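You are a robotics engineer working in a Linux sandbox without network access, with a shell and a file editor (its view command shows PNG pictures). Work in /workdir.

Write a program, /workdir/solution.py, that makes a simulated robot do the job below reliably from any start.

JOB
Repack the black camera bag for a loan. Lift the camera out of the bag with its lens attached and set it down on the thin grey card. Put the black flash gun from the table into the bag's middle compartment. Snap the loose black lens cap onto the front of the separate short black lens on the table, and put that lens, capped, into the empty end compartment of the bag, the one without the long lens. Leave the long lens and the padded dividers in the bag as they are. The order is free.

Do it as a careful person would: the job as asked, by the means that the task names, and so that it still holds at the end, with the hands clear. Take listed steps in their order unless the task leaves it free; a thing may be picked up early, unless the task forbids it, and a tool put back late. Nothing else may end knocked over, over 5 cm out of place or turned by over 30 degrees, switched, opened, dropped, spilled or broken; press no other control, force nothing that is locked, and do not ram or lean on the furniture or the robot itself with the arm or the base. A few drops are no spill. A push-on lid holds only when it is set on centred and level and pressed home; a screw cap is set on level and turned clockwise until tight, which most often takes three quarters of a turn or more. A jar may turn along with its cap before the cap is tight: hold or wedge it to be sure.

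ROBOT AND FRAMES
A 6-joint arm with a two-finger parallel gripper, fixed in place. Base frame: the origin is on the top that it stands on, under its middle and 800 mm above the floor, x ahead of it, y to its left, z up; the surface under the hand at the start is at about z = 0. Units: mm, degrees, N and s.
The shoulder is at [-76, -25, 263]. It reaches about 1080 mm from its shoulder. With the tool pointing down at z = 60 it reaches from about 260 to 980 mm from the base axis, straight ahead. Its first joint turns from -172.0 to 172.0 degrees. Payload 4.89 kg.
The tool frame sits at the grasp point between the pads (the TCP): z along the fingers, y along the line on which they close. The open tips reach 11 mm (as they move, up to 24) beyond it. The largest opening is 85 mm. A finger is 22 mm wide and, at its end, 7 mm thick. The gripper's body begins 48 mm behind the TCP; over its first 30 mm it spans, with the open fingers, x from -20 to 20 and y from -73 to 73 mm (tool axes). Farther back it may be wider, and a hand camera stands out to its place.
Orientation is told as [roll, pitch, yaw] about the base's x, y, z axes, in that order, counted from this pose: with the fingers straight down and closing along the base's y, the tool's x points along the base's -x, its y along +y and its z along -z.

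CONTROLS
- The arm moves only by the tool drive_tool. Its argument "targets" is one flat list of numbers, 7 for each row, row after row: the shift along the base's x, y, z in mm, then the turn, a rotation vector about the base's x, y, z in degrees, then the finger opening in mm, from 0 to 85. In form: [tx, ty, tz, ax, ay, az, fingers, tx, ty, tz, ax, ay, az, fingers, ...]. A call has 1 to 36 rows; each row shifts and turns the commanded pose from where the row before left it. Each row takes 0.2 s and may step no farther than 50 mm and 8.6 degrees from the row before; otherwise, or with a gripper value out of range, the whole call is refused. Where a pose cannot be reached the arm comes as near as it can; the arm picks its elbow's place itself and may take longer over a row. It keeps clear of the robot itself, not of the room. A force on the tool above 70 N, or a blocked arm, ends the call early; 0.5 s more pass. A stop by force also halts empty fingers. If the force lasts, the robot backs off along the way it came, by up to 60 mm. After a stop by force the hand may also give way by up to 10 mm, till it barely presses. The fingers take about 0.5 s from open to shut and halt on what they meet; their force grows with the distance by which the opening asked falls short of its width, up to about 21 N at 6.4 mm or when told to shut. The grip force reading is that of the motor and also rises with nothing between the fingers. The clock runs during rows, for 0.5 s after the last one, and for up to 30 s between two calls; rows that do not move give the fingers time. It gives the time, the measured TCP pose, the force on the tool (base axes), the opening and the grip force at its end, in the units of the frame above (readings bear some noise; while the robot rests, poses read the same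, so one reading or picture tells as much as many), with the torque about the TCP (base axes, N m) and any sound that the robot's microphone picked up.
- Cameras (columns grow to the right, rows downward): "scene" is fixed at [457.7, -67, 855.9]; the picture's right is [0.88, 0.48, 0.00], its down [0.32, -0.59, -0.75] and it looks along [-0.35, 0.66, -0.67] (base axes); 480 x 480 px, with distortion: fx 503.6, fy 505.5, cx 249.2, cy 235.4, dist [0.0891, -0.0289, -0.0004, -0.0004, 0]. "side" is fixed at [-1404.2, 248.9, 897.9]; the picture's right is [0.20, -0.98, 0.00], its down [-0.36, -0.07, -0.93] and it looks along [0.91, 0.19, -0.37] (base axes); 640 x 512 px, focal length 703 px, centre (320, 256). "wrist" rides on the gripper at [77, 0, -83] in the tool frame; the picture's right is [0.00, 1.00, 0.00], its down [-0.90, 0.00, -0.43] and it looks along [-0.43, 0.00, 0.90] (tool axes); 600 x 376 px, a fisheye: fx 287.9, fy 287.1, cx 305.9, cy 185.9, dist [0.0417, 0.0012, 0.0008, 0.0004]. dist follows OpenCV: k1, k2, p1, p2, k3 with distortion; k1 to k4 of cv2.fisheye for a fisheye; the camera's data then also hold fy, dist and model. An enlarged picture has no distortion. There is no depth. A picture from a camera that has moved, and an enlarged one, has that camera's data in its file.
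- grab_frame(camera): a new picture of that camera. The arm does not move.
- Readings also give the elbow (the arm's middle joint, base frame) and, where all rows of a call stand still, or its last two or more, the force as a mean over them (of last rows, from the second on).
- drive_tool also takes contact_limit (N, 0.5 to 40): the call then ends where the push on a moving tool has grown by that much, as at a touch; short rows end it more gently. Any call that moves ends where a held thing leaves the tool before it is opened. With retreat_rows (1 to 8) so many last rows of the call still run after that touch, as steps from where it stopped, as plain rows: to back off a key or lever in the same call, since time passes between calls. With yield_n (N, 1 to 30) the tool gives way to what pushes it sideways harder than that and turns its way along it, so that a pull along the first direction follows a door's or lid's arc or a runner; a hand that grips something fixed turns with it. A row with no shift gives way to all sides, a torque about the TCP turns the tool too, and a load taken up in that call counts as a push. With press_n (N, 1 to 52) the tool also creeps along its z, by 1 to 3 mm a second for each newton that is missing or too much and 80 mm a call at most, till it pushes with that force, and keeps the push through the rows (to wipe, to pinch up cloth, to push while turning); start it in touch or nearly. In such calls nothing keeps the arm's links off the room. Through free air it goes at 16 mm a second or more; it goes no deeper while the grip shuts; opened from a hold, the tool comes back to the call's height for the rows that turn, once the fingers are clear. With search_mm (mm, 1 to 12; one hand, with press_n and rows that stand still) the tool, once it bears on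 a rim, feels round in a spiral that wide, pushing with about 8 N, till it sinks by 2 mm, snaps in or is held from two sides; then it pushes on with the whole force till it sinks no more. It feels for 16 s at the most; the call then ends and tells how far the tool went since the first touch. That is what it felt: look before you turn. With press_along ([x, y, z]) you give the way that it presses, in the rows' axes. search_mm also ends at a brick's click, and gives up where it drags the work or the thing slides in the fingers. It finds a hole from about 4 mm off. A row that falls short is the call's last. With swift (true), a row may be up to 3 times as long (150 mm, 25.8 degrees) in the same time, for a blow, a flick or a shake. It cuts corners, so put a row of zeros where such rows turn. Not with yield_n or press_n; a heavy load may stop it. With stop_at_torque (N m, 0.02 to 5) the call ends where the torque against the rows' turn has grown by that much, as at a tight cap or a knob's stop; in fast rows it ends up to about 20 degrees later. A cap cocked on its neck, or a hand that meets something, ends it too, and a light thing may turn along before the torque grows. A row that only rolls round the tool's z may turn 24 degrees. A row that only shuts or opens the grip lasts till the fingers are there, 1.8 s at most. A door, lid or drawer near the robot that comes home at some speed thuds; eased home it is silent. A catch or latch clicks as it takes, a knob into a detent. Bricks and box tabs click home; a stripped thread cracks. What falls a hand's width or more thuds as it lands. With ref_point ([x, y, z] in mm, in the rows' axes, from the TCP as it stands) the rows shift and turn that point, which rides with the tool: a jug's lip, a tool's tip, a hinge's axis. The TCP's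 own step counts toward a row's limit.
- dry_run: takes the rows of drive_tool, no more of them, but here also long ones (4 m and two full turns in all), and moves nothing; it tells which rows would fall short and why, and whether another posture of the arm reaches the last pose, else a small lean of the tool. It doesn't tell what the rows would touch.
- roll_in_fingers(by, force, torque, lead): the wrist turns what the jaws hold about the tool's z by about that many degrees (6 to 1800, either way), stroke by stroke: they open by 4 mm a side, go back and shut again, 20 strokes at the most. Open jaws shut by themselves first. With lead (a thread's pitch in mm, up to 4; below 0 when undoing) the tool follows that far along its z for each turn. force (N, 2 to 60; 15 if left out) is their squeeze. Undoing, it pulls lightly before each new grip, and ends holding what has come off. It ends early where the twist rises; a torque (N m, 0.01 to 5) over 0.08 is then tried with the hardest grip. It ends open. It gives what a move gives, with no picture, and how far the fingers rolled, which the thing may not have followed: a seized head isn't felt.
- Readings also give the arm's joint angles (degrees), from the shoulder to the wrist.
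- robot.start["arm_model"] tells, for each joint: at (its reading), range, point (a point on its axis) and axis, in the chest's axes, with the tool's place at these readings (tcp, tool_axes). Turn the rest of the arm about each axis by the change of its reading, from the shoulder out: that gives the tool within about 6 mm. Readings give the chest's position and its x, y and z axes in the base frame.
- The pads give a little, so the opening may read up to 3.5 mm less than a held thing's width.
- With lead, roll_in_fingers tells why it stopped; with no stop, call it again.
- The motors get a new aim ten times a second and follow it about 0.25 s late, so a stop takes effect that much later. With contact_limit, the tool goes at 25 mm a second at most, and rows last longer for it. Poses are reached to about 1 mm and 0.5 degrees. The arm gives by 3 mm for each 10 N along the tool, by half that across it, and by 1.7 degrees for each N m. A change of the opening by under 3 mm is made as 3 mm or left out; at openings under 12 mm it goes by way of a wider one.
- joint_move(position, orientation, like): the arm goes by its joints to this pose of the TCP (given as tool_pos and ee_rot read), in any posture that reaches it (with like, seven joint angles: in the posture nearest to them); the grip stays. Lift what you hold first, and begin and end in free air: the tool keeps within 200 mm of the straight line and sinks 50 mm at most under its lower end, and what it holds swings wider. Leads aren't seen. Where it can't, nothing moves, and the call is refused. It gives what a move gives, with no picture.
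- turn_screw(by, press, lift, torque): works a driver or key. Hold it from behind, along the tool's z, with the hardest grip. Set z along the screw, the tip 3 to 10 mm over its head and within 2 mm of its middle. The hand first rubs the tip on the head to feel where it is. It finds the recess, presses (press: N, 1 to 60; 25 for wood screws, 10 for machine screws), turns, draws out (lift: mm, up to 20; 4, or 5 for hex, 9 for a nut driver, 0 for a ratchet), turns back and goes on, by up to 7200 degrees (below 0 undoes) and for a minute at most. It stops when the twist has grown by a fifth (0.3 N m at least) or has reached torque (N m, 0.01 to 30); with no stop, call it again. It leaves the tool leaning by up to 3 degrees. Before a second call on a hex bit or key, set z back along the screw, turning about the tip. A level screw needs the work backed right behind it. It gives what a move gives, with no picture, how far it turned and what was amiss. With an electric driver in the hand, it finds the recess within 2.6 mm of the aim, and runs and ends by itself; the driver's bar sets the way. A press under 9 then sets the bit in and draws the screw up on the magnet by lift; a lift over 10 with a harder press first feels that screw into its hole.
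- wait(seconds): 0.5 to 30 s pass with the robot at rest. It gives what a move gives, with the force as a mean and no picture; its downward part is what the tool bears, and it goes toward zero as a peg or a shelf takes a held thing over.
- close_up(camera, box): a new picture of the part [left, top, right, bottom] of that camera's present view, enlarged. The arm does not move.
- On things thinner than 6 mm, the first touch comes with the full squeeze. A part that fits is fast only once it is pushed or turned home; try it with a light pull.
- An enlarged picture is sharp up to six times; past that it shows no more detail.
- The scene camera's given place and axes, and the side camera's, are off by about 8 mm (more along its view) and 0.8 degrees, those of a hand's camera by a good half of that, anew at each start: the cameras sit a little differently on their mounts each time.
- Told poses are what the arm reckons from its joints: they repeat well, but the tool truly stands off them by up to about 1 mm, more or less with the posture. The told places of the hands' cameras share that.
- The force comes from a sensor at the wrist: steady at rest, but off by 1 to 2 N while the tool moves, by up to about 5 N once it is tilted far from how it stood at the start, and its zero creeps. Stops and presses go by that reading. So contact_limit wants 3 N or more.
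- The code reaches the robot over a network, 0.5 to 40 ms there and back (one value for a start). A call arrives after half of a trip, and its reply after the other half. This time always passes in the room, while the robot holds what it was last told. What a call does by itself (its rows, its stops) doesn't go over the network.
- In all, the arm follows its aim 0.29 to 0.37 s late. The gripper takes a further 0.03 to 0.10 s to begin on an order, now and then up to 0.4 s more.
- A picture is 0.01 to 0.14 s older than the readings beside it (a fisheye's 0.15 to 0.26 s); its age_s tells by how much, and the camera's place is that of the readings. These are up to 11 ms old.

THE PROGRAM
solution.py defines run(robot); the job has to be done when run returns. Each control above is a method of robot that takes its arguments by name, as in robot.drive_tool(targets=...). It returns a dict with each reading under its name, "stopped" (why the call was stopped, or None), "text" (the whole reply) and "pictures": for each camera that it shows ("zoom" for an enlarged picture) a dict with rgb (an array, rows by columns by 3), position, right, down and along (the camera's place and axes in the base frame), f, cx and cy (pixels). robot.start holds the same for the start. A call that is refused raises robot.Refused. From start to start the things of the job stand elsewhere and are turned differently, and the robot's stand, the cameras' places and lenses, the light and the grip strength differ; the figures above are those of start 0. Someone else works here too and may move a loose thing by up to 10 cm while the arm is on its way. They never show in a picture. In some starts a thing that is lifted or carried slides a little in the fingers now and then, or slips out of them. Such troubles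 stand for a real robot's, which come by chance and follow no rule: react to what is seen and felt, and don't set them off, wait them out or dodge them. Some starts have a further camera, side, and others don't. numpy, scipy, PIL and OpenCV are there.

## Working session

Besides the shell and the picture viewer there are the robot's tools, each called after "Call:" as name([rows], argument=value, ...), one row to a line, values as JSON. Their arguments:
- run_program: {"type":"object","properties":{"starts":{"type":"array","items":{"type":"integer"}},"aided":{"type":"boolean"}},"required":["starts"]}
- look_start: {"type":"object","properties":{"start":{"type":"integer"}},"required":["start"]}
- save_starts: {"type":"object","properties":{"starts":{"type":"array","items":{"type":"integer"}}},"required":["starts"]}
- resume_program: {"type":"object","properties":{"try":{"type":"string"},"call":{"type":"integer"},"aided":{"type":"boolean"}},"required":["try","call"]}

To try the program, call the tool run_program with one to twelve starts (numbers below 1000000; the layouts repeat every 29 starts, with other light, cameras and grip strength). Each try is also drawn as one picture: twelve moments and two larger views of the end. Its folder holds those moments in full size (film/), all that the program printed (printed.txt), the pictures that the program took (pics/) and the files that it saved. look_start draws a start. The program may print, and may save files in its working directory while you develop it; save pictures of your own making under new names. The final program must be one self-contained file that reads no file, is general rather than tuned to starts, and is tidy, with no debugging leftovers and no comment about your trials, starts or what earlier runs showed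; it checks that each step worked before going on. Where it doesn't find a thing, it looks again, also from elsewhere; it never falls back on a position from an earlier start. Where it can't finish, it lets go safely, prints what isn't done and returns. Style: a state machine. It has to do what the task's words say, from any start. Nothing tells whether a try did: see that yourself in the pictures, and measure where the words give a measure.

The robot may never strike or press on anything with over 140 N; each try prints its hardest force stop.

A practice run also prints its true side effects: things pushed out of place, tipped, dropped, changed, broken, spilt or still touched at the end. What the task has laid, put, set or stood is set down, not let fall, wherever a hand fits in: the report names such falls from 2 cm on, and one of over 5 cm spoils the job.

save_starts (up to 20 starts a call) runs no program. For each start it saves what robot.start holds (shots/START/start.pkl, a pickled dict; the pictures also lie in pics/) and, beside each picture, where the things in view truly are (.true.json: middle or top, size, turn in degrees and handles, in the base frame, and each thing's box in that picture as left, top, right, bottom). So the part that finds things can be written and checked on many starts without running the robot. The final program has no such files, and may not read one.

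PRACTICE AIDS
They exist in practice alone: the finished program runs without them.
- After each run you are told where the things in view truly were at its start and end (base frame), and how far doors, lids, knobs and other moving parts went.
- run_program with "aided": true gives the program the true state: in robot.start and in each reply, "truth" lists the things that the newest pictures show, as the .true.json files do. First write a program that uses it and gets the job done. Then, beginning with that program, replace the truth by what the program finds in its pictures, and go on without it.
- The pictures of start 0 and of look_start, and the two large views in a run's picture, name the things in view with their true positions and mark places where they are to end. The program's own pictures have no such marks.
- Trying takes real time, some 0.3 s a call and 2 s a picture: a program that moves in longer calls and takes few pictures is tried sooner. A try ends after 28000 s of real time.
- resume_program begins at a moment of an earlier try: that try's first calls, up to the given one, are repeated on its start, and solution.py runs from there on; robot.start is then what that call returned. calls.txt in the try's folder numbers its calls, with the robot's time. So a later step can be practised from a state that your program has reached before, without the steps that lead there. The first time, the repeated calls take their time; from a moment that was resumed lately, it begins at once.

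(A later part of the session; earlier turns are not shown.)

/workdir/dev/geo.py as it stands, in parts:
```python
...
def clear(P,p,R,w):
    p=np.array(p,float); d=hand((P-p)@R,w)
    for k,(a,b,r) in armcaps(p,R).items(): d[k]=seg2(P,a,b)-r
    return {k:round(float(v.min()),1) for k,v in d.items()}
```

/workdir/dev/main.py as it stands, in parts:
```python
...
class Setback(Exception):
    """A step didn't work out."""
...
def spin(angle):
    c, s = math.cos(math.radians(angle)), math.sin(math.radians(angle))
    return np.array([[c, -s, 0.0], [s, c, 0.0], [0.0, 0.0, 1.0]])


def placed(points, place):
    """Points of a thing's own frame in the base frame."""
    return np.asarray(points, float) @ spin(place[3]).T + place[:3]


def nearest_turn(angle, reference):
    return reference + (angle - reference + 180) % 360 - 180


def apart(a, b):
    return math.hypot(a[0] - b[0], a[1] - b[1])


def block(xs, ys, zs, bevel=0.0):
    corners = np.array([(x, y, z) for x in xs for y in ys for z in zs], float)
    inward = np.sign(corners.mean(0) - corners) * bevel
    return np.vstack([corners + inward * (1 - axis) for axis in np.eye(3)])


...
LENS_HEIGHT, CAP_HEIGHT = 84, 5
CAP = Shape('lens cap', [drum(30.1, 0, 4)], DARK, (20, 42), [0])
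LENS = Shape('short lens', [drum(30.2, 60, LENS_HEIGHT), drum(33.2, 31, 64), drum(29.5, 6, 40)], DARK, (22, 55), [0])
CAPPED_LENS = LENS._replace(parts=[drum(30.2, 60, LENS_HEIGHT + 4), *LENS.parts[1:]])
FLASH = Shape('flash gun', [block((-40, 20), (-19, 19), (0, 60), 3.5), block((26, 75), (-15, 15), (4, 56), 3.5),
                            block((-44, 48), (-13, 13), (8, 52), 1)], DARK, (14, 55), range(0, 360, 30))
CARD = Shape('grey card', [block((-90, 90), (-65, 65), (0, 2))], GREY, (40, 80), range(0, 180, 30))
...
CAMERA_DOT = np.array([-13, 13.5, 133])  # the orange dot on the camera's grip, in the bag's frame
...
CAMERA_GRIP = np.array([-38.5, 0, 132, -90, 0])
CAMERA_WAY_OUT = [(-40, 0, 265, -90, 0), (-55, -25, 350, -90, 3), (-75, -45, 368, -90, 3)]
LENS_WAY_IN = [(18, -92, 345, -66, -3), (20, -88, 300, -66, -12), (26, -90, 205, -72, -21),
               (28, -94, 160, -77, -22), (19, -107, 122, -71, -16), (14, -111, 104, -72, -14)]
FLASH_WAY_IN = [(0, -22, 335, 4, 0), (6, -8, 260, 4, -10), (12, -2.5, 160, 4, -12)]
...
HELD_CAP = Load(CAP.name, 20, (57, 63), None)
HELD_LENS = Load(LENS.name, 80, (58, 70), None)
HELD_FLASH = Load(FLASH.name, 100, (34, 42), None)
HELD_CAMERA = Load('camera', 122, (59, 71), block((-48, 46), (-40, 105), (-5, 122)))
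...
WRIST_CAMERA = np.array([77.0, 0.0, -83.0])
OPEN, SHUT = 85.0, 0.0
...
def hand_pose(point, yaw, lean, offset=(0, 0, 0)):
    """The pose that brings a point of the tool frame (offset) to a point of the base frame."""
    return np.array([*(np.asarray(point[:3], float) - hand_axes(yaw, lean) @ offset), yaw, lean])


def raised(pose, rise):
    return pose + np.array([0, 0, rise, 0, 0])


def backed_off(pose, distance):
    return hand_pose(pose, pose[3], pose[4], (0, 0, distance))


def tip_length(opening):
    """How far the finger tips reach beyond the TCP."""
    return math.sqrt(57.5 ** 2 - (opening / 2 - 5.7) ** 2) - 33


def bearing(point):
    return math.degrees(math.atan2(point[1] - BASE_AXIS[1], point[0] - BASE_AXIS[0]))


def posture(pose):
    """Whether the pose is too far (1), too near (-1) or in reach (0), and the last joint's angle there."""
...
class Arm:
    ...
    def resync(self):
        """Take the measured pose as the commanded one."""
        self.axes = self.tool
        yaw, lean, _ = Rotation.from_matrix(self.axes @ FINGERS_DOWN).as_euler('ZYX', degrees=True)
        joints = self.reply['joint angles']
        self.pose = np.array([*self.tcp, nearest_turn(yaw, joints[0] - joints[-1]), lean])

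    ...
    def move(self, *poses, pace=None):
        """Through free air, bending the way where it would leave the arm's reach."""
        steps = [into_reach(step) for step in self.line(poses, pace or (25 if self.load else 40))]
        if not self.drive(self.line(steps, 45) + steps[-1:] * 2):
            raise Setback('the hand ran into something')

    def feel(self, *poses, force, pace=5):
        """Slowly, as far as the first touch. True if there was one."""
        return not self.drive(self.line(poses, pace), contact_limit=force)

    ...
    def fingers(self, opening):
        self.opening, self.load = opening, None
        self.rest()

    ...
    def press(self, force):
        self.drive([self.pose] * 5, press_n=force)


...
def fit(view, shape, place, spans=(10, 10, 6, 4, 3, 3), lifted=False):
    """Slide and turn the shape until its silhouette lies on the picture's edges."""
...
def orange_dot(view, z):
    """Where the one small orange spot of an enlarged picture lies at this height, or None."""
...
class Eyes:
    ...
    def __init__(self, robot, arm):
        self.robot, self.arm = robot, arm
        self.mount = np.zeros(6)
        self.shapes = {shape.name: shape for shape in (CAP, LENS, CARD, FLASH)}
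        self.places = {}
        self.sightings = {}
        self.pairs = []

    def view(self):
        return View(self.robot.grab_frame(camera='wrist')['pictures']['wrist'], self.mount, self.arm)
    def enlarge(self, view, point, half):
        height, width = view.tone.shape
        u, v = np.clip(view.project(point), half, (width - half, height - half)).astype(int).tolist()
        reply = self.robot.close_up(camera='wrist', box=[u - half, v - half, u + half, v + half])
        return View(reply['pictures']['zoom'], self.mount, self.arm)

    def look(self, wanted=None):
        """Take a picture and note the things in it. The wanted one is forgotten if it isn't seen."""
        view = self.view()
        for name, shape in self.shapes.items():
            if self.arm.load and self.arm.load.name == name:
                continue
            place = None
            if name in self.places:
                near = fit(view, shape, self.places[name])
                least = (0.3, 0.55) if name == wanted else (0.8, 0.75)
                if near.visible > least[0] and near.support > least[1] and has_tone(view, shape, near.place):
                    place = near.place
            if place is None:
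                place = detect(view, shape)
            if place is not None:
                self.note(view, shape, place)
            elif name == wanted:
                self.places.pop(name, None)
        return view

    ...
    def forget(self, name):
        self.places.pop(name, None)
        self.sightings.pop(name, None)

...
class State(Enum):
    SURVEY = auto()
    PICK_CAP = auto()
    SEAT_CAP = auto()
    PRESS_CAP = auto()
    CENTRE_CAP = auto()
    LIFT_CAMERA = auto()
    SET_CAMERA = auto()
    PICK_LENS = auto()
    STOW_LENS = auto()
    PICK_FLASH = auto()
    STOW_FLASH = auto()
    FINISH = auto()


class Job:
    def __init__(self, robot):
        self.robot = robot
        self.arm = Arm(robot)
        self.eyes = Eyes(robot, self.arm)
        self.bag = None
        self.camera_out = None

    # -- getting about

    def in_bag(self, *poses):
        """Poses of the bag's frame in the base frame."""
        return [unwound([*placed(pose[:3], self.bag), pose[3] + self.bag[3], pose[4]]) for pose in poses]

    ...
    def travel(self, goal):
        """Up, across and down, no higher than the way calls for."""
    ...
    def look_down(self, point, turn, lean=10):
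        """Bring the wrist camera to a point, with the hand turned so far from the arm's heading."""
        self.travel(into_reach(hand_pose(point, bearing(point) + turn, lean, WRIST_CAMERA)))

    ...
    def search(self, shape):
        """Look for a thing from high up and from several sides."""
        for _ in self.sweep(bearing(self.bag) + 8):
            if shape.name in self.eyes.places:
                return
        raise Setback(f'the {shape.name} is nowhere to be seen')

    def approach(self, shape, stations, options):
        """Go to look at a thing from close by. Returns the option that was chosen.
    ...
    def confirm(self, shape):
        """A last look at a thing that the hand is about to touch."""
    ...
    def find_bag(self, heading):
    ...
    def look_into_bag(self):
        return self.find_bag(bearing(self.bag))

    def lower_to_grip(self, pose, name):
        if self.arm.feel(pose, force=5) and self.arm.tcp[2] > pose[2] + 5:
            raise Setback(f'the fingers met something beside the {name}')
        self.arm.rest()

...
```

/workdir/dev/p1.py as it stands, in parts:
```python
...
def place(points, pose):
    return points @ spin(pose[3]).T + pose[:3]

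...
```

View /workdir/pics/m.png

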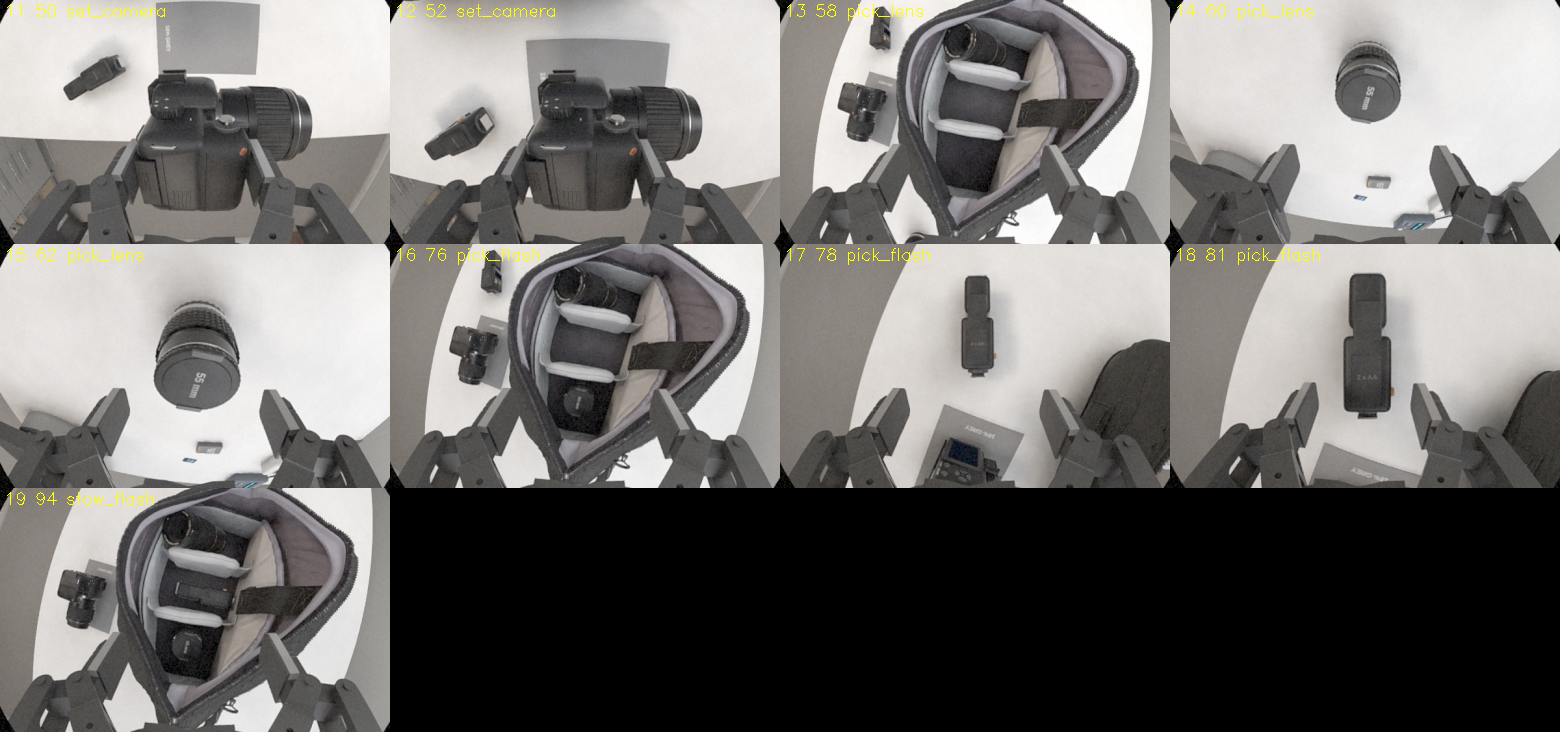

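```bash
cd /workdir; python3 - <<'E'
s=open('dev/main.py').read()
a=s.index("    def lower_to_grip(self, pose, name):"); 
new='''    def take(self, load, grip, way_up):
        """Lower the open fingers round a thing, grip it and lift it a little."""
        self.way_up = way_up
        if self.arm.feel(grip, force=5) and self.arm.tcp[2] > grip[2] + 5:
            raise Setback(f'the fingers met something beside the {load.name}')
        self.arm.grip(load)
        self.eyes.forget(load.name)
        self.way_back = [*way_up[::-1], raised(grip, 25)]
        self.arm.move(raised(grip, 30), pace=10)

    def withdraw(self):
        """Go up by the way that the present step has laid out."""
        above = [pose for pose in self.way_up if pose[2] > self.arm.pose[2] + 3]
        self.way_up = []
        if above:
            self.arm.move(*above, pace=15)

    def let_go(self):
        """Set a held thing down where it came from, and get the hand clear."""
        if self.arm.load:
            self.withdraw()
            self.travel(self.way_back[0])
            self.way_up = self.way_back[::-1]
            self.arm.feel(*self.way_back, raised(self.way_back[-1], -35), force=5)
            self.arm.fingers(min(OPEN, self.arm.gap + 10))
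        elif self.arm.opening == SHUT and self.arm.gap > 5:
            self.arm.fingers(min(OPEN, self.arm.gap + 10))
        self.withdraw()
        self.arm.fingers(OPEN)

    # -- the states

    def survey(self):
        scene = self.robot.start['pictures']['scene']
        origin, along = np.array(scene['position']), np.array(scene['along'])
        self.find_bag(bearing(origin - along * origin[2] / along[2]) - 15)
        for shape in (CAP, LENS):
            if shape.name not in self.eyes.places:
                self.search(shape)
        middle = (self.eyes.places[CAP.name] + self.eyes.places[LENS.name]) / 2
        for turn in (-110, 70):
            self.look_down(over(middle, 440), turn)
            self.eyes.look()
        return State.PICK_CAP

    def pick_cap(self):
        def stations(place, option):
            return (hand_pose(over(place, 205), option[0], 0, WRIST_CAMERA - (10, 0, 0)),
                    hand_pose(over(place, tip_length(60) + 1), option[0], 0))

        self.eyes.shapes[LENS.name] = LENS
        self.arm.fingers(72)
        option = self.approach(CAP, stations, ANY_YAW)
        grip = stations(self.eyes.places[CAP.name], option)[1]
        self.way_up = [raised(grip, 100)]
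        self.arm.move(raised(grip, 100), raised(grip, 85))
        if self.arm.feel(raised(grip, 5), force=5):
            raise Setback('the fingers met something beside the lens cap')
        self.arm.rest()
        grip = stations(self.confirm(CAP), option)[1]
        if not self.arm.feel(raised(grip, 2), raised(grip, -12), force=3, pace=2):
            raise Setback('the fingers did not find the table')
        grip[2] = self.arm.tcp[2] + tip_length(60) - tip_length(72) + 1.2
        self.take(HELD_CAP, grip, self.way_up)
        return State.SEAT_CAP

    def seat_cap(self):
        def stations(place, option):
            return (hand_pose(over(place, LENS_HEIGHT + 150), option[0], 0, WRIST_CAMERA - (10, 0, 0)),
                    hand_pose(over(place, LENS_HEIGHT + HELD_CAP.hang), option[0], 0))

        option = self.approach(LENS, stations, ANY_YAW)
        tcp, tool = self.arm.tcp, self.arm.tool
        cap = fit(self.eyes.last, CAP, [*(tcp + tool @ (0, 0, HELD_CAP.hang)), 0], lifted=True)
        offset = (cap.place[:3] - tcp) @ tool
        self.dev('in hand', offset, cap[1:])
        if cap.support < 0.5 or abs(offset[2] - HELD_CAP.hang) > 4:
            raise Setback('the lens cap is askew in the fingers')
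        seat = hand_pose(over(self.eyes.places[LENS.name], LENS_HEIGHT), option[0], 0, offset)
        self.way_up = [raised(seat, 45)]
        self.arm.move(raised(seat, 45), raised(seat, 8))
        self.arm.resync()
        if not self.arm.feel(raised(seat, 5), raised(seat, -5), force=3, pace=1.5):
            raise Setback('the lens cap did not meet the lens')
        self.dev('on lens', self.arm.tcp - seat[:3])
        self.arm.fingers(76)
        self.eyes.shapes[LENS.name] = CAPPED_LENS
        self.withdraw()
        return State.PRESS_CAP

    def over_capped_lens(self):
        """Look at the capped lens from close above. Returns the pose at which shut fingers touch the cap."""
        def stations(place, option):
            touch = hand_pose(over(place, LENS_HEIGHT + CAP_HEIGHT + tip_length(SHUT)), option[0], 0)
            return raised(touch, 38), raised(touch, -22)

        option = self.approach(LENS, stations, ANY_YAW)
        self.way_up = [stations(self.eyes.places[LENS.name], option)[0]]
        return raised(self.way_up[0], -38)

    def press_cap(self):
        touch = self.over_capped_lens()
        self.arm.fingers(SHUT)
        self.arm.move(raised(touch, 12))
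        if not self.arm.feel(raised(touch, -4), force=3, pace=2):
            self.eyes.shapes[LENS.name] = LENS
            raise Setback('the lens cap is not on the lens')
        for force in (12, 24, 36, 50):
            if 'snap' not in self.arm.heard:
                self.arm.press(force)
                self.dev(force)
        self.arm.resync()
        self.dev('pressed', self.arm.tcp - touch[:3], self.arm.heard)
        self.withdraw()
        self.arm.fingers(OPEN)
        if 'snap' not in self.arm.heard:
            raise Setback('the lens cap did not snap on')
        return State.LIFT_CAMERA

    def centre_cap(self):
        """The cap is as wide as the barrel: closing the fingers on both, two ways, lines them up."""
        touch = self.over_capped_lens()
        turn = min((90, -90), key=lambda angle: abs(posture(touch + (0, 0, 0, angle, 0))[1]))
        for pose in (touch, touch + (0, 0, 0, turn, 0)):
            self.way_up = [raised(pose, 38)]
            self.arm.move(raised(pose, 38), raised(pose, 8))
            if self.arm.feel(raised(pose, -22), force=4):
                raise Setback('the fingers met something beside the short lens')
            self.arm.fingers(SHUT)
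            self.dev('squeeze', self.arm.gap)
            self.arm.fingers(OPEN)
            self.withdraw()
        return State.PRESS_CAP

    def lift_camera(self):
        view = self.look_into_bag()
        expected = placed(CAMERA_DOT, self.bag)
        dot = orange_dot(self.eyes.enlarge(view, expected, 45), expected[2])
        if dot is None or apart(dot, expected) > 25:
            raise Setback('the camera is not seen in its compartment')
        shift = np.r_[(dot - expected) @ spin(self.bag[3]), 0, 0]
        self.dev('dot', shift[:2], 'bag', self.bag)
        grip, *way = self.in_bag(CAMERA_GRIP + shift, *CAMERA_WAY_OUT)
        self.arm.fingers(77)
        self.way_up = way
        self.arm.move(raised(grip, 135), raised(grip, 40))
        self.take(HELD_CAMERA, grip, [raised(grip, 60), *way])
        self.withdraw()
        return State.SET_CAMERA

    def set_camera(self):
        def stations(place, option):
            yaw = nearest_turn(place[3] + option[0], bearing(place) - 10)
            rest = hand_pose(over(place, HELD_CAMERA.hang), yaw, 0, (0, 15, 0))
            return hand_pose(over(place, 340), yaw, 0, WRIST_CAMERA - (0, -15, 0)), rest

        options = [(side + skew, abs(skew) / 2) for side in (90, 270) for skew in range(-75, 91, 15)]
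        option = self.approach(CARD, stations, options)
        rest = stations(self.eyes.places[CARD.name], option)[1]
        self.way_up = [raised(rest, 120)]
        self.arm.move(raised(rest, 120), raised(rest, 30))
        rest = stations(self.confirm(CARD), option)[1]
        if not self.arm.feel(raised(rest, 22), raised(rest, -15), force=5, pace=3):
            raise Setback('the camera did not meet the card')
        self.dev('on card', self.arm.tcp - rest[:3])
        self.arm.fingers(OPEN)
        self.camera_out = np.array([*rest[:2], 0, rest[3]])
        self.withdraw()
        del self.eyes.shapes[CARD.name]
        view = self.eyes.look()
        expected = placed((-13.5, 25.5, 123), self.camera_out)
        dot = orange_dot(self.eyes.enlarge(view, expected, 45), expected[2])
        self.dev('dot out', dot is not None and (dot - expected) @ spin(rest[3]))
        return State.PICK_LENS

    def pick_lens(self):
        def stations(place, option):
            grip = hand_pose(over(place, 56), option[0], LENS_WAY_IN[-1][4], (0, 0, 19))
            return raised(grip, 95), grip

        self.eyes.enlarge(self.look_into_bag(), placed((15, -60, 90), self.bag), 100)
        option = self.approach(LENS, stations, ANY_YAW)
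        self.arm.move(raised(stations(self.eyes.places[LENS.name], option)[1], 42))
        look, grip = stations(self.confirm(LENS), option)
        self.take(HELD_LENS, grip, [look])
        return State.STOW_LENS

    def stow_lens(self):
        way = self.in_bag(*LENS_WAY_IN)
        self.way_up = []
        self.travel(way[0])
        self.way_up = way[::-1]
        self.arm.move(way[1], raised(way[2], 20), pace=15)
        if self.arm.feel(*way[2:], force=14):
            raise Setback('the short lens was held up on its way into the bag')
        if not self.arm.feel(raised(way[-1], -35), force=6, pace=2):
            raise Setback('the short lens did not meet the floor of the bag')
        self.dev('lens down', self.arm.tcp - way[-1][:3], self.arm.reply['contact_force'])
        self.arm.fingers(75)
        self.arm.move(*way[:2:-1], pace=6)
        self.withdraw()
        self.arm.fingers(OPEN)
        del self.eyes.shapes[LENS.name]
        return State.PICK_FLASH

    def pick_flash(self):
        def stations(place, option):
            yaw = nearest_turn(place[3] + 180, bearing(place) - 10)
            grip = hand_pose(placed((-4, 0, 45), place), yaw, option[0], (0, 0, 23))
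            return backed_off(grip, 110), grip

        self.look_into_bag()
        option = self.approach(FLASH, stations, [(25, 0)])
        self.arm.fingers(62)
        self.arm.move(backed_off(stations(self.eyes.places[FLASH.name], option)[1], 35))
        look, grip = stations(self.confirm(FLASH), option)
        self.take(HELD_FLASH, grip, [raised(grip, 70)])
        return State.STOW_FLASH

    def stow_flash(self):
        way = self.in_bag(*FLASH_WAY_IN)
        self.way_up = []
        self.travel(way[0])
        self.way_up = way[::-1]
        self.arm.move(*way[1:], pace=15)
        if not self.arm.feel(raised(way[-1], -60), force=4, pace=2.5):
            raise Setback('the flash gun did not meet the floor of the bag')
        self.dev('flash down', self.arm.tcp - way[-1][:3], self.arm.reply['contact_force'])
        self.arm.fingers(44)
        self.way_up = [backed_off(self.arm.pose, 45), *way[1::-1]]
        self.withdraw()
        del self.eyes.shapes[FLASH.name]
        self.arm.fingers(OPEN)
        self.eyes.enlarge(self.look_into_bag(), placed((15, -60, 90), self.bag), 100)
        return State.FINISH

    def dev(self, *values):
        print(*[np.round(v, 1 + isinstance(v, tuple)).tolist() if isinstance(v, (np.ndarray, tuple)) else v for v in values], end='; ')

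    def recover(self, state):
        """Get clear after a setback in a state. Returns the state to go on with."""
        for _ in range(3):
            try:
                self.let_go()
                break
            except Setback as trouble:
                print(f'While letting go: {trouble}')
        part = next(part for part in PARTS if state in part.states)
        self.setbacks[part] = self.setbacks.get(part, 0) + 1
        if self.setbacks[part] > 4:
            return State.FINISH
        if state in (State.PRESS_CAP, State.CENTRE_CAP) and self.eyes.shapes[LENS.name] is CAPPED_LENS:
            return State.CENTRE_CAP
        return part.states[0]

    def run(self):
        state = State.SURVEY
        while state is not State.FINISH:
            try:
                state = getattr(self, state.name.lower())()
            except (Setback, self.robot.Refused) as trouble:
                print(f'Setback in {state.name}: {trouble}')
                state = self.recover(state)


def run(robot):
    Job(robot).run()
'''
s=s[:a]+new
s=s.replace('''def block(xs''','''def over(place, z):
    return np.array([place[0], place[1], z], float)


def block(xs''',1)
s=s.replace('''    FINISH = auto()

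''','''    FINISH = auto()


Part = namedtuple('Part', 'words states')
PARTS = [Part('finding the bag and the things', (State.SURVEY,)),
         Part('snapping the cap onto the short lens', (State.PICK_CAP, State.SEAT_CAP, State.PRESS_CAP, State.CENTRE_CAP)),
         Part('setting the camera on the grey card', (State.LIFT_CAMERA, State.SET_CAMERA)),
         Part('putting the capped lens into the bag', (State.PICK_LENS, State.STOW_LENS)),
         Part('putting the flash gun into the bag', (State.PICK_FLASH, State.STOW_FLASH))]
ANY_YAW = [(yaw, 0) for yaw in range(-330, 331, 15)]

''')
s=s.replace('''        self.camera_out = None

''','''        self.camera_out = None
        self.way_up = []
        self.way_back = []
        self.setbacks = {}

''')
s=s.replace("        view = self.view()\n        for name, shape","        view = self.last = self.view()\n        for name, shape").replace("        self.pairs = []\n","        self.pairs = []\n        self.last = None\n")
open('dev/main.py','w').write(s)
E
cat dev/main.py dev/tail.py > solution.py
```

```text
(no output)
```

Call:
run_program(starts=[1,2,7,10,13,14], aided=true)

```text
start 1: the program ran to its end; ended at 215 s after 106 calls; force stops 0; side effects: none; picture: runs/015_start1/film.png
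truly, at the start (base frame, mm): reflex camera middle [793.0, 416.0, 74.0], turned 176.0 degrees; grey card middle [463.0, 585.0, 1.0], turned 170.0 degrees; flash gun middle [685.0, 682.0, 30.0], turned -101.0 degrees; fixed telephoto lens middle [519.0, 156.0, 42.0], turned 179.0 degrees; zip pull middle [696.0, 214.0, 231.0], turned -129.0 degrees; zip pull middle [624.0, 324.0, 60.0], turned 146.0 degrees
truly, at the end (base frame, mm): reflex camera middle [458.0, 568.0, 64.0], turned -93.0 degrees; grey card middle [463.0, 585.0, 1.0], turned 170.0 degrees; flash gun middle [849.0, 357.0, 41.0], turned 69.0 degrees; fixed telephoto lens middle [755.0, 295.0, 53.0], turned 146.0 degrees; tablet strap middle [908.0, 312.0, 196.0], its own corners [[894.0, 343.0, 127.0], [864.0, 309.0, 127.0], [919.0, 284.0, 259.0], [956.0, 305.0, 268.0]], 55% lying open; zip pull middle [696.0, 214.0, 230.0], turned -129.0 degrees; zip pull middle [783.0, 194.0, 205.0], turned -115.0 degrees; camera bag middle [851.0, 377.0, 138.0]; fifty-five millimetre lens cap middle [755.0, 295.0, 98.0], turned -166.0 degrees; right padded divider middle [801.0, 343.0, 77.0], turned -135.0 degrees; zip pull middle [996.0, 501.0, 233.0], turned 36.0 degrees; flash battery door middle [858.0, 348.0, 72.0], turned to -0.0 degrees (shut 0.0, open 120.0); right divider tab middle [736.0, 399.0, 75.0], turned to -0.1 degrees (shut -70.0, open 70.0); focus ring middle [755.0, 295.0, 62.0], turned to 2.0 degrees (shut 0.0, open 150.0); right divider front hook tape middle [729.0, 409.0, 75.0], turned to 0.1 degrees (shut -25.0, open 25.0); left padded divider middle [877.0, 425.0, 77.0], turned -135.0 degrees
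truly, parts that move: card door turns from 0 (shut) to 120 (open) degrees: -0 at the start, -0 to -0 on the way, -0 at the end; battery door turns from 0 (shut) to 110 (open) degrees: 0 at the start, 0 to 0 on the way, 0 at the end; right divider tab turns from -70 (shut) to 70 (open) degrees: 0 at the start, -0.3 to 0.1 on the way, -0.1 at the end; zoom ring turns from 0 (shut) to 70 (open) degrees: 0 at the start, 0 to 0.2 on the way, 0.1 at the end; camera power switch turns from 0 (shut) to 35 (open) degrees: 0 at the start, 0 to 0 on the way, 0 at the end; mode dial turns from 0 (shut) to 180 (open) degrees: 0 at the start, 0 to 0 on the way, 0 at the end; focus ring turns from 0 (shut) to 150 (open) degrees: 0 at the start, 0 to 2 on the way, 2 at the end; fixed telephoto aperture ring turns from 0 (shut) to 45 (open) degrees: 0 at the start, 0 to 0 on the way, 0 at the end
Setback in PICK_CAP: the lens cap slipped out of the fingers
in hand [-0.9, 0.6, 21.3] [0.57, 1.0]; on lens [1.4, 0.1, 0.3]; 12; 24; 36; pressed [-0.6, 0.4, -0.7] heard: snap; dot [0.0, -0.2] bag [823.6, 386.7, 0.0, 315.2]; on card [0.8, -0.5, 4.7]; dot out [-2.7, 1.4, 0.0]; lens down [0.7, 2.8, -15.3] [0.3, 1.0, -2.4]; flash down [-0.0, -0.9, -43.1] [1.1, -0.3, -1.5]; mount [-2.09 -1.08 14.   -0.32 -0.03 -0.14]

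start 2: the program ran to its end; ended at 188 s after 92 calls; force stops 0; side effects: none; picture: runs/015_start2/film.png
truly, at the start (base frame, mm): reflex camera middle [267.0, 805.0, 74.0], turned -139.0 degrees; grey card middle [6.0, 704.0, 1.0], turned 55.0 degrees; flash gun middle [2.0, 917.0, 30.0], turned -56.0 degrees; fixed telephoto lens middle [227.0, 419.0, 42.0], turned 11.0 degrees; zip pull middle [341.0, 593.0, 231.0], turned -84.0 degrees; focus ring middle [227.0, 419.0, 51.0], turned to 0.0 degrees (shut 0.0, open 150.0); zip pull middle [416.0, 641.0, 205.0], turned -70.0 degrees
truly, at the end (base frame, mm): reflex camera middle [25.0, 691.0, 64.0], turned -30.0 degrees; grey card middle [6.0, 704.0, 1.0], turned 55.0 degrees; flash gun middle [350.0, 801.0, 41.0], turned 106.0 degrees; fixed telephoto lens middle [328.0, 689.0, 53.0], turned 14.0 degrees; tablet strap middle [422.0, 813.0, 196.0], its own corners [[389.0, 824.0, 127.0], [393.0, 779.0, 127.0], [450.0, 801.0, 259.0], [460.0, 842.0, 268.0]], 57% lying open; zip pull middle [341.0, 593.0, 230.0], turned -84.0 degrees; zip pull middle [416.0, 641.0, 205.0], turned -70.0 degrees; camera bag middle [335.0, 819.0, 138.0]; fifty-five millimetre lens cap middle [328.0, 689.0, 98.0], turned -86.0 degrees; right padded divider middle [324.0, 758.0, 77.0], turned -90.0 degrees; zip pull middle [350.0, 1008.0, 233.0], turned 81.0 degrees; flash battery door middle [363.0, 800.0, 72.0], turned to -0.0 degrees (shut 0.0, open 120.0); right divider tab middle [238.0, 752.0, 75.0], turned to 0.1 degrees (shut -70.0, open 70.0); focus ring middle [328.0, 689.0, 62.0], turned to 0.0 degrees (shut 0.0, open 150.0); right divider front hook tape middle [226.0, 755.0, 75.0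], turned to -0.1 degrees (shut -25.0, open 25.0); left padded divider middle [320.0, 871.0, 77.0], turned -90.0 degrees
truly, parts that move: focus ring turns from 0 (shut) to 150 (open) degrees: 0 at the start, 0 to 0 on the way, 0 at the end; card door turns from 0 (shut) to 120 (open) degrees: -0 at the start, -0 to -0 on the way, -0 at the end; battery door turns from 0 (shut) to 110 (open) degrees: 0 at the start, 0 to 0 on the way, 0 at the end; right divider tab turns from -70 (shut) to 70 (open) degrees: 0 at the start, -1.1 to 0.1 on the way, 0.1 at the end; zoom ring turns from 0 (shut) to 70 (open) degrees: 0 at the start, 0 to 1.5 on the way, 1.5 at the end; mode dial turns from 0 (shut) to 180 (open) degrees: 0 at the start, 0 to 0 on the way, 0 at the end; fixed telephoto aperture ring turns from 0 (shut) to 45 (open) degrees: 0 at the start, 0 to 0 on the way, 0 at the end; zoom sleeve slides from 0 (shut) to -30 (open) mm: -0 at the start, -0.3 to -0 on the way, -0.3 at the end
in hand [-0.9, 0.3, 21.6] [0.57, 0.95]; on lens [0.1, 0.4, -0.6]; 12; 24; pressed [-0.5, -0.2, -0.7] heard: snap; dot [-0.3, -0.4] bag [311.0, 803.8, 0.0, 0.1]; on card [2.9, -1.0, -7.1]; dot out [-0.5, -4.5, 0.0]; lens down [0.5, 0.5, -18.0] [-0.1, -0.5, -2.2]; flash down [-0.8, 0.0, -42.9] [-0.3, 0.1, -2.0]; mount [-3.28  4.23  1.57  0.48 -0.14 -0.42]

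start 7: the program ran to its end; ended at 192 s after 92 calls; force stops 0; side effects: none; picture: runs/015_start7/film.png
truly, at the start (base frame, mm): reflex camera middle [758.0, 380.0, 74.0], turned 176.0 degrees; grey card middle [356.0, 414.0, 1.0], turned 161.0 degrees; flash gun middle [649.0, 647.0, 30.0], turned -101.0 degrees; fixed telephoto lens middle [445.0, 86.0, 42.0], turned 24.0 degrees; zip pull middle [661.0, 179.0, 231.0], turned -129.0 degrees; zip pull middle [747.0, 159.0, 205.0], turned -115.0 degrees; zip pull middle [588.0, 288.0, 60.0], turned 146.0 degrees; card door middle [736.0, 391.0, 136.0], turned to -0.0 degrees (shut 0.0, open 120.0); battery door middle [729.0, 351.0, 115.0], turned to 0.0 degrees (shut 0.0, open 110.0)
truly, at the end (base frame, mm): reflex camera middle [351.0, 394.0, 64.0], turned -104.0 degrees; grey card middle [356.0, 414.0, 1.0], turned 161.0 degrees; flash gun middle [816.0, 321.0, 41.0], turned 62.0 degrees; fixed telephoto lens middle [720.0, 258.0, 53.0], turned 28.0 degrees; tablet strap middle [873.0, 276.0, 196.0], its own corners [[858.0, 308.0, 127.0], [829.0, 273.0, 127.0], [884.0, 249.0, 259.0], [921.0, 270.0, 268.0]], 57% lying open; zip pull middle [661.0, 179.0, 230.0], turned -129.0 degrees; zip pull middle [747.0, 159.0, 205.0], turned -115.0 degrees; camera bag middle [816.0, 342.0, 138.0]; fifty-five millimetre lens cap middle [720.0, 258.0, 98.0], turned -131.0 degrees; right padded divider middle [765.0, 307.0, 77.0], turned -135.0 degrees; zip pull middle [960.0, 465.0, 233.0], turned 36.0 degrees; flash battery door middle [824.0, 311.0, 72.0], turned to -0.0 degrees (shut 0.0, open 120.0); right divider tab middle [701.0, 363.0, 75.0], turned to 0.0 degrees (shut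 -70.0, open 70.0); focus ring middle [720.0, 258.0, 62.0], turned to 0.0 degrees (shut 0.0, open 150.0); right divider front hook tape middle [694.0, 374.0, 75.0], turned to -0.0 degrees (shut -25.0, open 25.0); left padded divider middle [842.0, 390.0, 77.0], turned -135.0 degrees
truly, parts that move: card door turns from 0 (shut) to 120 (open) degrees: -0 at the start, -0 to -0 on the way, -0 at the end; battery door turns from 0 (shut) to 110 (open) degrees: 0 at the start, 0 to 0 on the way, 0 at the end; right divider tab turns from -70 (shut) to 70 (open) degrees: 0 at the start, -0.6 to 0 on the way, 0 at the end; zoom ring turns from 0 (shut) to 70 (open) degrees: 0 at the start, 0 to 0.1 on the way, 0.1 at the end; mode dial turns from 0 (shut) to 180 (open) degrees: 0 at the start, 0 to 0 on the way, 0 at the end; focus ring turns from 0 (shut) to 150 (open) degrees: 0 at the start, 0 to 0 on the way, 0 at the end; fixed telephoto aperture ring turns from 0 (shut) to 45 (open) degrees: 0 at the start, 0 to 0 on the way, 0 at the end; flash lock wheel turns from 0 (shut) to 120 (open) degrees: 0 at the start, 0 to 0 on the way, 0 at the end
in hand [-1.1, -0.6, 21.2] [0.57, 0.95]; on lens [0.2, -0.3, 1.0]; 12; 24; pressed [0.1, 0.4, -0.2] heard: snap; dot [0.1, -0.5] bag [789.0, 351.9, 0.0, 315.5]; on card [0.5, -0.7, -7.0]; dot out [1.6, -1.0, -0.0]; lens down [0.4, 0.7, -17.8] [-0.9, 0.0, -2.5]; flash down [-0.6, 0.2, -42.2] [-0.7, -0.5, -1.9]; mount [-0.94 -3.37  4.42 -0.26  0.36  0.24]

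start 10: the program ran to its end; ended at 230 s after 105 calls; force stops 0; side effects: none; picture: runs/015_start10/film.png
truly, at the start (base frame, mm): reflex camera middle [793.0, 416.0, 74.0], turned 176.0 degrees; grey card middle [310.0, 414.0, 1.0], turned -102.0 degrees; flash gun middle [685.0, 682.0, 30.0], turned -101.0 degrees; fixed telephoto lens middle [426.0, 169.0, 42.0], turned -152.0 degrees; right bag compartment top [739.0, 275.0, 12.0], turned -135.0 degrees
truly, at the end (base frame, mm): reflex camera middle [362.0, 447.0, 64.0], turned -180.0 degrees; grey card middle [377.0, 449.0, 1.0], turned -96.0 degrees; flash gun middle [852.0, 358.0, 41.0], turned 63.0 degrees; fixed telephoto lens middle [754.0, 293.0, 53.0], turned -148.0 degrees; right bag compartment top [739.0, 275.0, 11.0], turned -135.0 degrees; tablet strap middle [908.0, 312.0, 196.0], its own corners [[894.0, 343.0, 127.0], [864.0, 309.0, 127.0], [919.0, 284.0, 259.0], [956.0, 305.0, 268.0]], 55% lying open; zip pull middle [696.0, 214.0, 230.0], turned -129.0 degrees; zip pull middle [783.0, 194.0, 205.0], turned -115.0 degrees; camera bag middle [851.0, 377.0, 138.0]; fifty-five millimetre lens cap middle [754.0, 293.0, 98.0], turned -131.0 degrees; right padded divider middle [801.0, 343.0, 77.0], turned -135.0 degrees; zip pull middle [996.0, 500.0, 233.0], turned 36.0 degrees; flash battery door middle [861.0, 348.0, 72.0], turned to -0.0 degrees (shut 0.0, open 120.0); right divider tab middle [736.0, 399.0, 75.0], turned to 0.0 degrees (shut -70.0, open 70.0); focus ring middle [754.0, 293.0, 62.0], turned to 0.4 degrees (shut 0.0, open 150.0); right divider front hook tape middle [729.0, 409.0, 75.0], turned to -0.0 degrees (shut -25.0, open 25.0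)
truly, parts that move: card door turns from 0 (shut) to 120 (open) degrees: -0 at the start, -0 to -0 on the way, -0 at the end; battery door turns from 0 (shut) to 110 (open) degrees: 0 at the start, 0 to 0 on the way, 0 at the end; mode dial turns from 0 (shut) to 180 (open) degrees: 0 at the start, 0 to 0 on the way, 0 at the end; right divider tab turns from -70 (shut) to 70 (open) degrees: 0 at the start, -1.2 to 0 on the way, 0 at the end; zoom ring turns from 0 (shut) to 70 (open) degrees: 0 at the start, 0 to 0.1 on the way, 0.1 at the end; focus ring turns from 0 (shut) to 150 (open) degrees: 0 at the start, 0 to 0.4 on the way, 0.4 at the end; fixed telephoto aperture ring turns from 0 (shut) to 45 (open) degrees: 0 at the start, 0 to 0 on the way, 0 at the end; camera power switch turns from 0 (shut) to 35 (open) degrees: 0 at the start, 0 to 0 on the way, 0 at the end
in hand [-1.6, -0.6, 20.4] [0.54, 0.91]; on lens [0.1, 0.4, 0.8]; 12; 24; pressed [0.3, -0.0, -0.5] heard: snap; dot [-0.4, -0.4] bag [824.8, 386.0, 0.0, 315.3]; on card [3.0, -3.7, -6.3]; dot out [3.5, 4.6, 0.0]; lens down [-0.4, 1.6, -18.0] [-0.2, -0.3, -3.1]; flash down [0.8, 0.3, -44.8] [0.2, -0.5, -1.6]; mount [-8.68 -2.96  3.53 -0.54  0.12  0.24]

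start 13: the program ran to its end; ended at 190 s after 91 calls; force stops 0; side effects: none; picture: runs/015_start13/film.png
truly, at the start (base frame, mm): reflex camera middle [267.0, 855.0, 74.0], turned -139.0 degrees; grey card middle [7.0, 612.0, 1.0], turned 63.0 degrees; flash gun middle [2.0, 967.0, 30.0], turned -56.0 degrees; fixed telephoto lens middle [257.0, 475.0, 42.0], turned 83.0 degrees; zip pull middle [341.0, 643.0, 231.0], turned -84.0 degrees; focus ring middle [257.0, 475.0, 51.0], turned to 0.0 degrees (shut 0.0, open 150.0); zip pull middle [416.0, 691.0, 205.0], turned -70.0 degrees; zip pull middle [212.0, 670.0, 60.0], turned -169.0 degrees; zip pull middle [290.0, 610.0, 49.0], turned -91.0 degrees; fixed telephoto aperture ring middle [257.0, 475.0, 13.0], turned to 0.0 degrees (shut 0.0, open 45.0)
truly, at the end (base frame, mm): reflex camera middle [25.0, 601.0, 64.0], turned -22.0 degrees; grey card middle [7.0, 612.0, 1.0], turned 63.0 degrees; flash gun middle [342.0, 856.0, 41.0], turned 107.0 degrees; fixed telephoto lens middle [327.0, 740.0, 53.0], turned 71.0 degrees; tablet strap middle [422.0, 863.0, 195.0], its own corners [[389.0, 874.0, 127.0], [393.0, 829.0, 127.0], [450.0, 851.0, 259.0], [460.0, 892.0, 268.0]], 57% lying open; zip pull middle [341.0, 643.0, 230.0], turned -84.0 degrees; zip pull middle [416.0, 691.0, 205.0], turned -70.0 degrees; camera bag middle [335.0, 869.0, 138.0]; fifty-five millimetre lens cap middle [327.0, 740.0, 98.0], turned -102.0 degrees; right padded divider middle [324.0, 808.0, 77.0], turned -90.0 degrees; zip pull middle [350.0, 1058.0, 233.0], turned 81.0 degrees; flash battery door middle [355.0, 856.0, 72.0], turned to -0.0 degrees (shut 0.0, open 120.0); right divider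 tab middle [238.0, 802.0, 75.0], turned to -0.0 degrees (shut -70.0, open 70.0); focus ring middle [327.0, 740.0, 62.0], turned to 0.0 degrees (shut 0.0, open 150.0); right divider front hook tape middle [226.0, 805.0, 75.0], turned to 0.0 degrees (shut -25.0, open 25.0); left padded divider middle [320.0, 921.0, 77.0], turned -90.0 degrees
truly, parts that move: focus ring turns from 0 (shut) to 150 (open) degrees: 0 at the start, 0 to 0 on the way, 0 at the end; fixed telephoto aperture ring turns from 0 (shut) to 45 (open) degrees: 0 at the start, 0 to 0 on the way, 0 at the end; card door turns from 0 (shut) to 120 (open) degrees: -0 at the start, -0 to -0 on the way, -0 at the end; battery door turns from 0 (shut) to 110 (open) degrees: 0 at the start, 0 to 0 on the way, 0 at the end; right divider tab turns from -70 (shut) to 70 (open) degrees: 0 at the start, -1.1 to 0 on the way, -0 at the end; zoom ring turns from 0 (shut) to 70 (open) degrees: 0 at the start, 0 to 0.1 on the way, 0.1 at the end; mode dial turns from 0 (shut) to 180 (open) degrees: 0 at the start, 0 to 0 on the way, 0 at the end; battery door latch slides from 0 (shut) to 4 (open) mm: 0 at the start, 0 to 0 on the way, 0 at the end
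in hand [-1.4, 0.0, 21.3] [0.57, 0.95]; on lens [-0.4, 0.6, 0.3]; 12; pressed [0.5, 0.2, -0.4] heard: snap; dot [-0.2, -0.5] bag [310.3, 855.7, 0.0, 0.1]; on card [0.9, -1.2, -3.9]; dot out [-1.4, -1.8, 0.0]; lens down [-0.1, 1.3, -17.5] [-0.9, 0.5, -2.0]; flash down [-0.4, 1.5, -45.6] [-0.8, 0.5, -2.2]; mount [ 0.92  1.4  -5.51 -0.36  0.14 -0.12]

start 14: the program ran to its end; ended at 196 s after 92 calls; force stops 0; side effects: none; picture: runs/015_start14/film.png
truly, at the start (base frame, mm): reflex camera middle [855.0, -267.0, 74.0], turned 131.0 degrees; grey card middle [714.0, 59.0, 1.0], turned -62.0 degrees; flash gun middle [967.0, -2.0, 30.0], turned -146.0 degrees; fixed telephoto lens middle [477.0, -251.0, 42.0], turned -81.0 degrees; zip pull middle [643.0, -341.0, 231.0], turned -174.0 degrees
truly, at the end (base frame, mm): reflex camera middle [697.0, 50.0, 64.0], turned -145.0 degrees; grey card middle [714.0, 59.0, 1.0], turned -62.0 degrees; flash gun middle [853.0, -350.0, 41.0], turned 18.0 degrees; fixed telephoto lens middle [740.0, -326.0, 53.0], turned -93.0 degrees; tablet strap middle [863.0, -422.0, 196.0], its own corners [[874.0, -390.0, 127.0], [829.0, -393.0, 127.0], [851.0, -450.0, 259.0], [892.0, -461.0, 268.0]], 55% lying open; zip pull middle [643.0, -341.0, 230.0], turned -174.0 degrees; zip pull middle [691.0, -417.0, 205.0], turned -160.0 degrees; camera bag middle [869.0, -335.0, 138.0]; fifty-five millimetre lens cap middle [740.0, -326.0, 98.0], turned -161.0 degrees; right padded divider middle [808.0, -324.0, 77.0], turned 180.0 degrees; zip pull middle [1058.0, -351.0, 233.0], turned -9.0 degrees; flash battery door middle [852.0, -363.0, 72.0], turned to -0.0 degrees (shut 0.0, open 120.0); right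 divider tab middle [802.0, -239.0, 75.0], turned to -0.1 degrees (shut -70.0, open 70.0); right divider front hook tape middle [805.0, -226.0, 75.0], turned to 0.1 degrees (shut -25.0, open 25.0); focus ring middle [740.0, -326.0, 62.0], turned to 0.0 degrees (shut 0.0, open 150.0); left padded divider middle [921.0, -320.0, 77.0], turned -180.0 degrees
truly, parts that move: card door turns from 0 (shut) to 120 (open) degrees: -0 at the start, -0 to -0 on the way, -0 at the end; battery door turns from 0 (shut) to 110 (open) degrees: 0 at the start, 0 to 0 on the way, 0 at the end; right divider tab turns from -70 (shut) to 70 (open) degrees: 0 at the start, -0.8 to 0.1 on the way, -0.1 at the end; zoom ring turns from 0 (shut) to 70 (open) degrees: 0 at the start, 0 to 0.2 on the way, 0.2 at the end; mode dial turns from 0 (shut) to 180 (open) degrees: 0 at the start, 0 to 0 on the way, 0 at the end; focus ring turns from 0 (shut) to 150 (open) degrees: 0 at the start, 0 to 0 on the way, 0 at the end; fixed telephoto aperture ring turns from 0 (shut) to 45 (open) degrees: 0 at the start, 0 to 0 on the way, 0 at the end; flash lock wheel turns from 0 (shut) to 120 (open) degrees: 0 at the start, 0 to 0 on the way, 0 at the end
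in hand [-1.3, 0.5, 21.5] [0.57, 0.97]; on lens [0.6, 0.2, -0.1]; 12; 24; pressed [0.2, -0.3, -0.4] heard: snap; dot [-0.2, -0.3] bag [854.6, -309.8, 0.0, 270.1]; on card [-0.4, 0.6, -8.6]; dot out [-1.0, -0.7, 0.0]; lens down [0.3, 0.5, -17.8] [1.2, -1.3, -1.9]; flash down [0.8, 0.4, -43.8] [0.5, -1.0, 0.0]; mount [-4.13  1.69 -3.87  0.09 -0.31  0.16]
```

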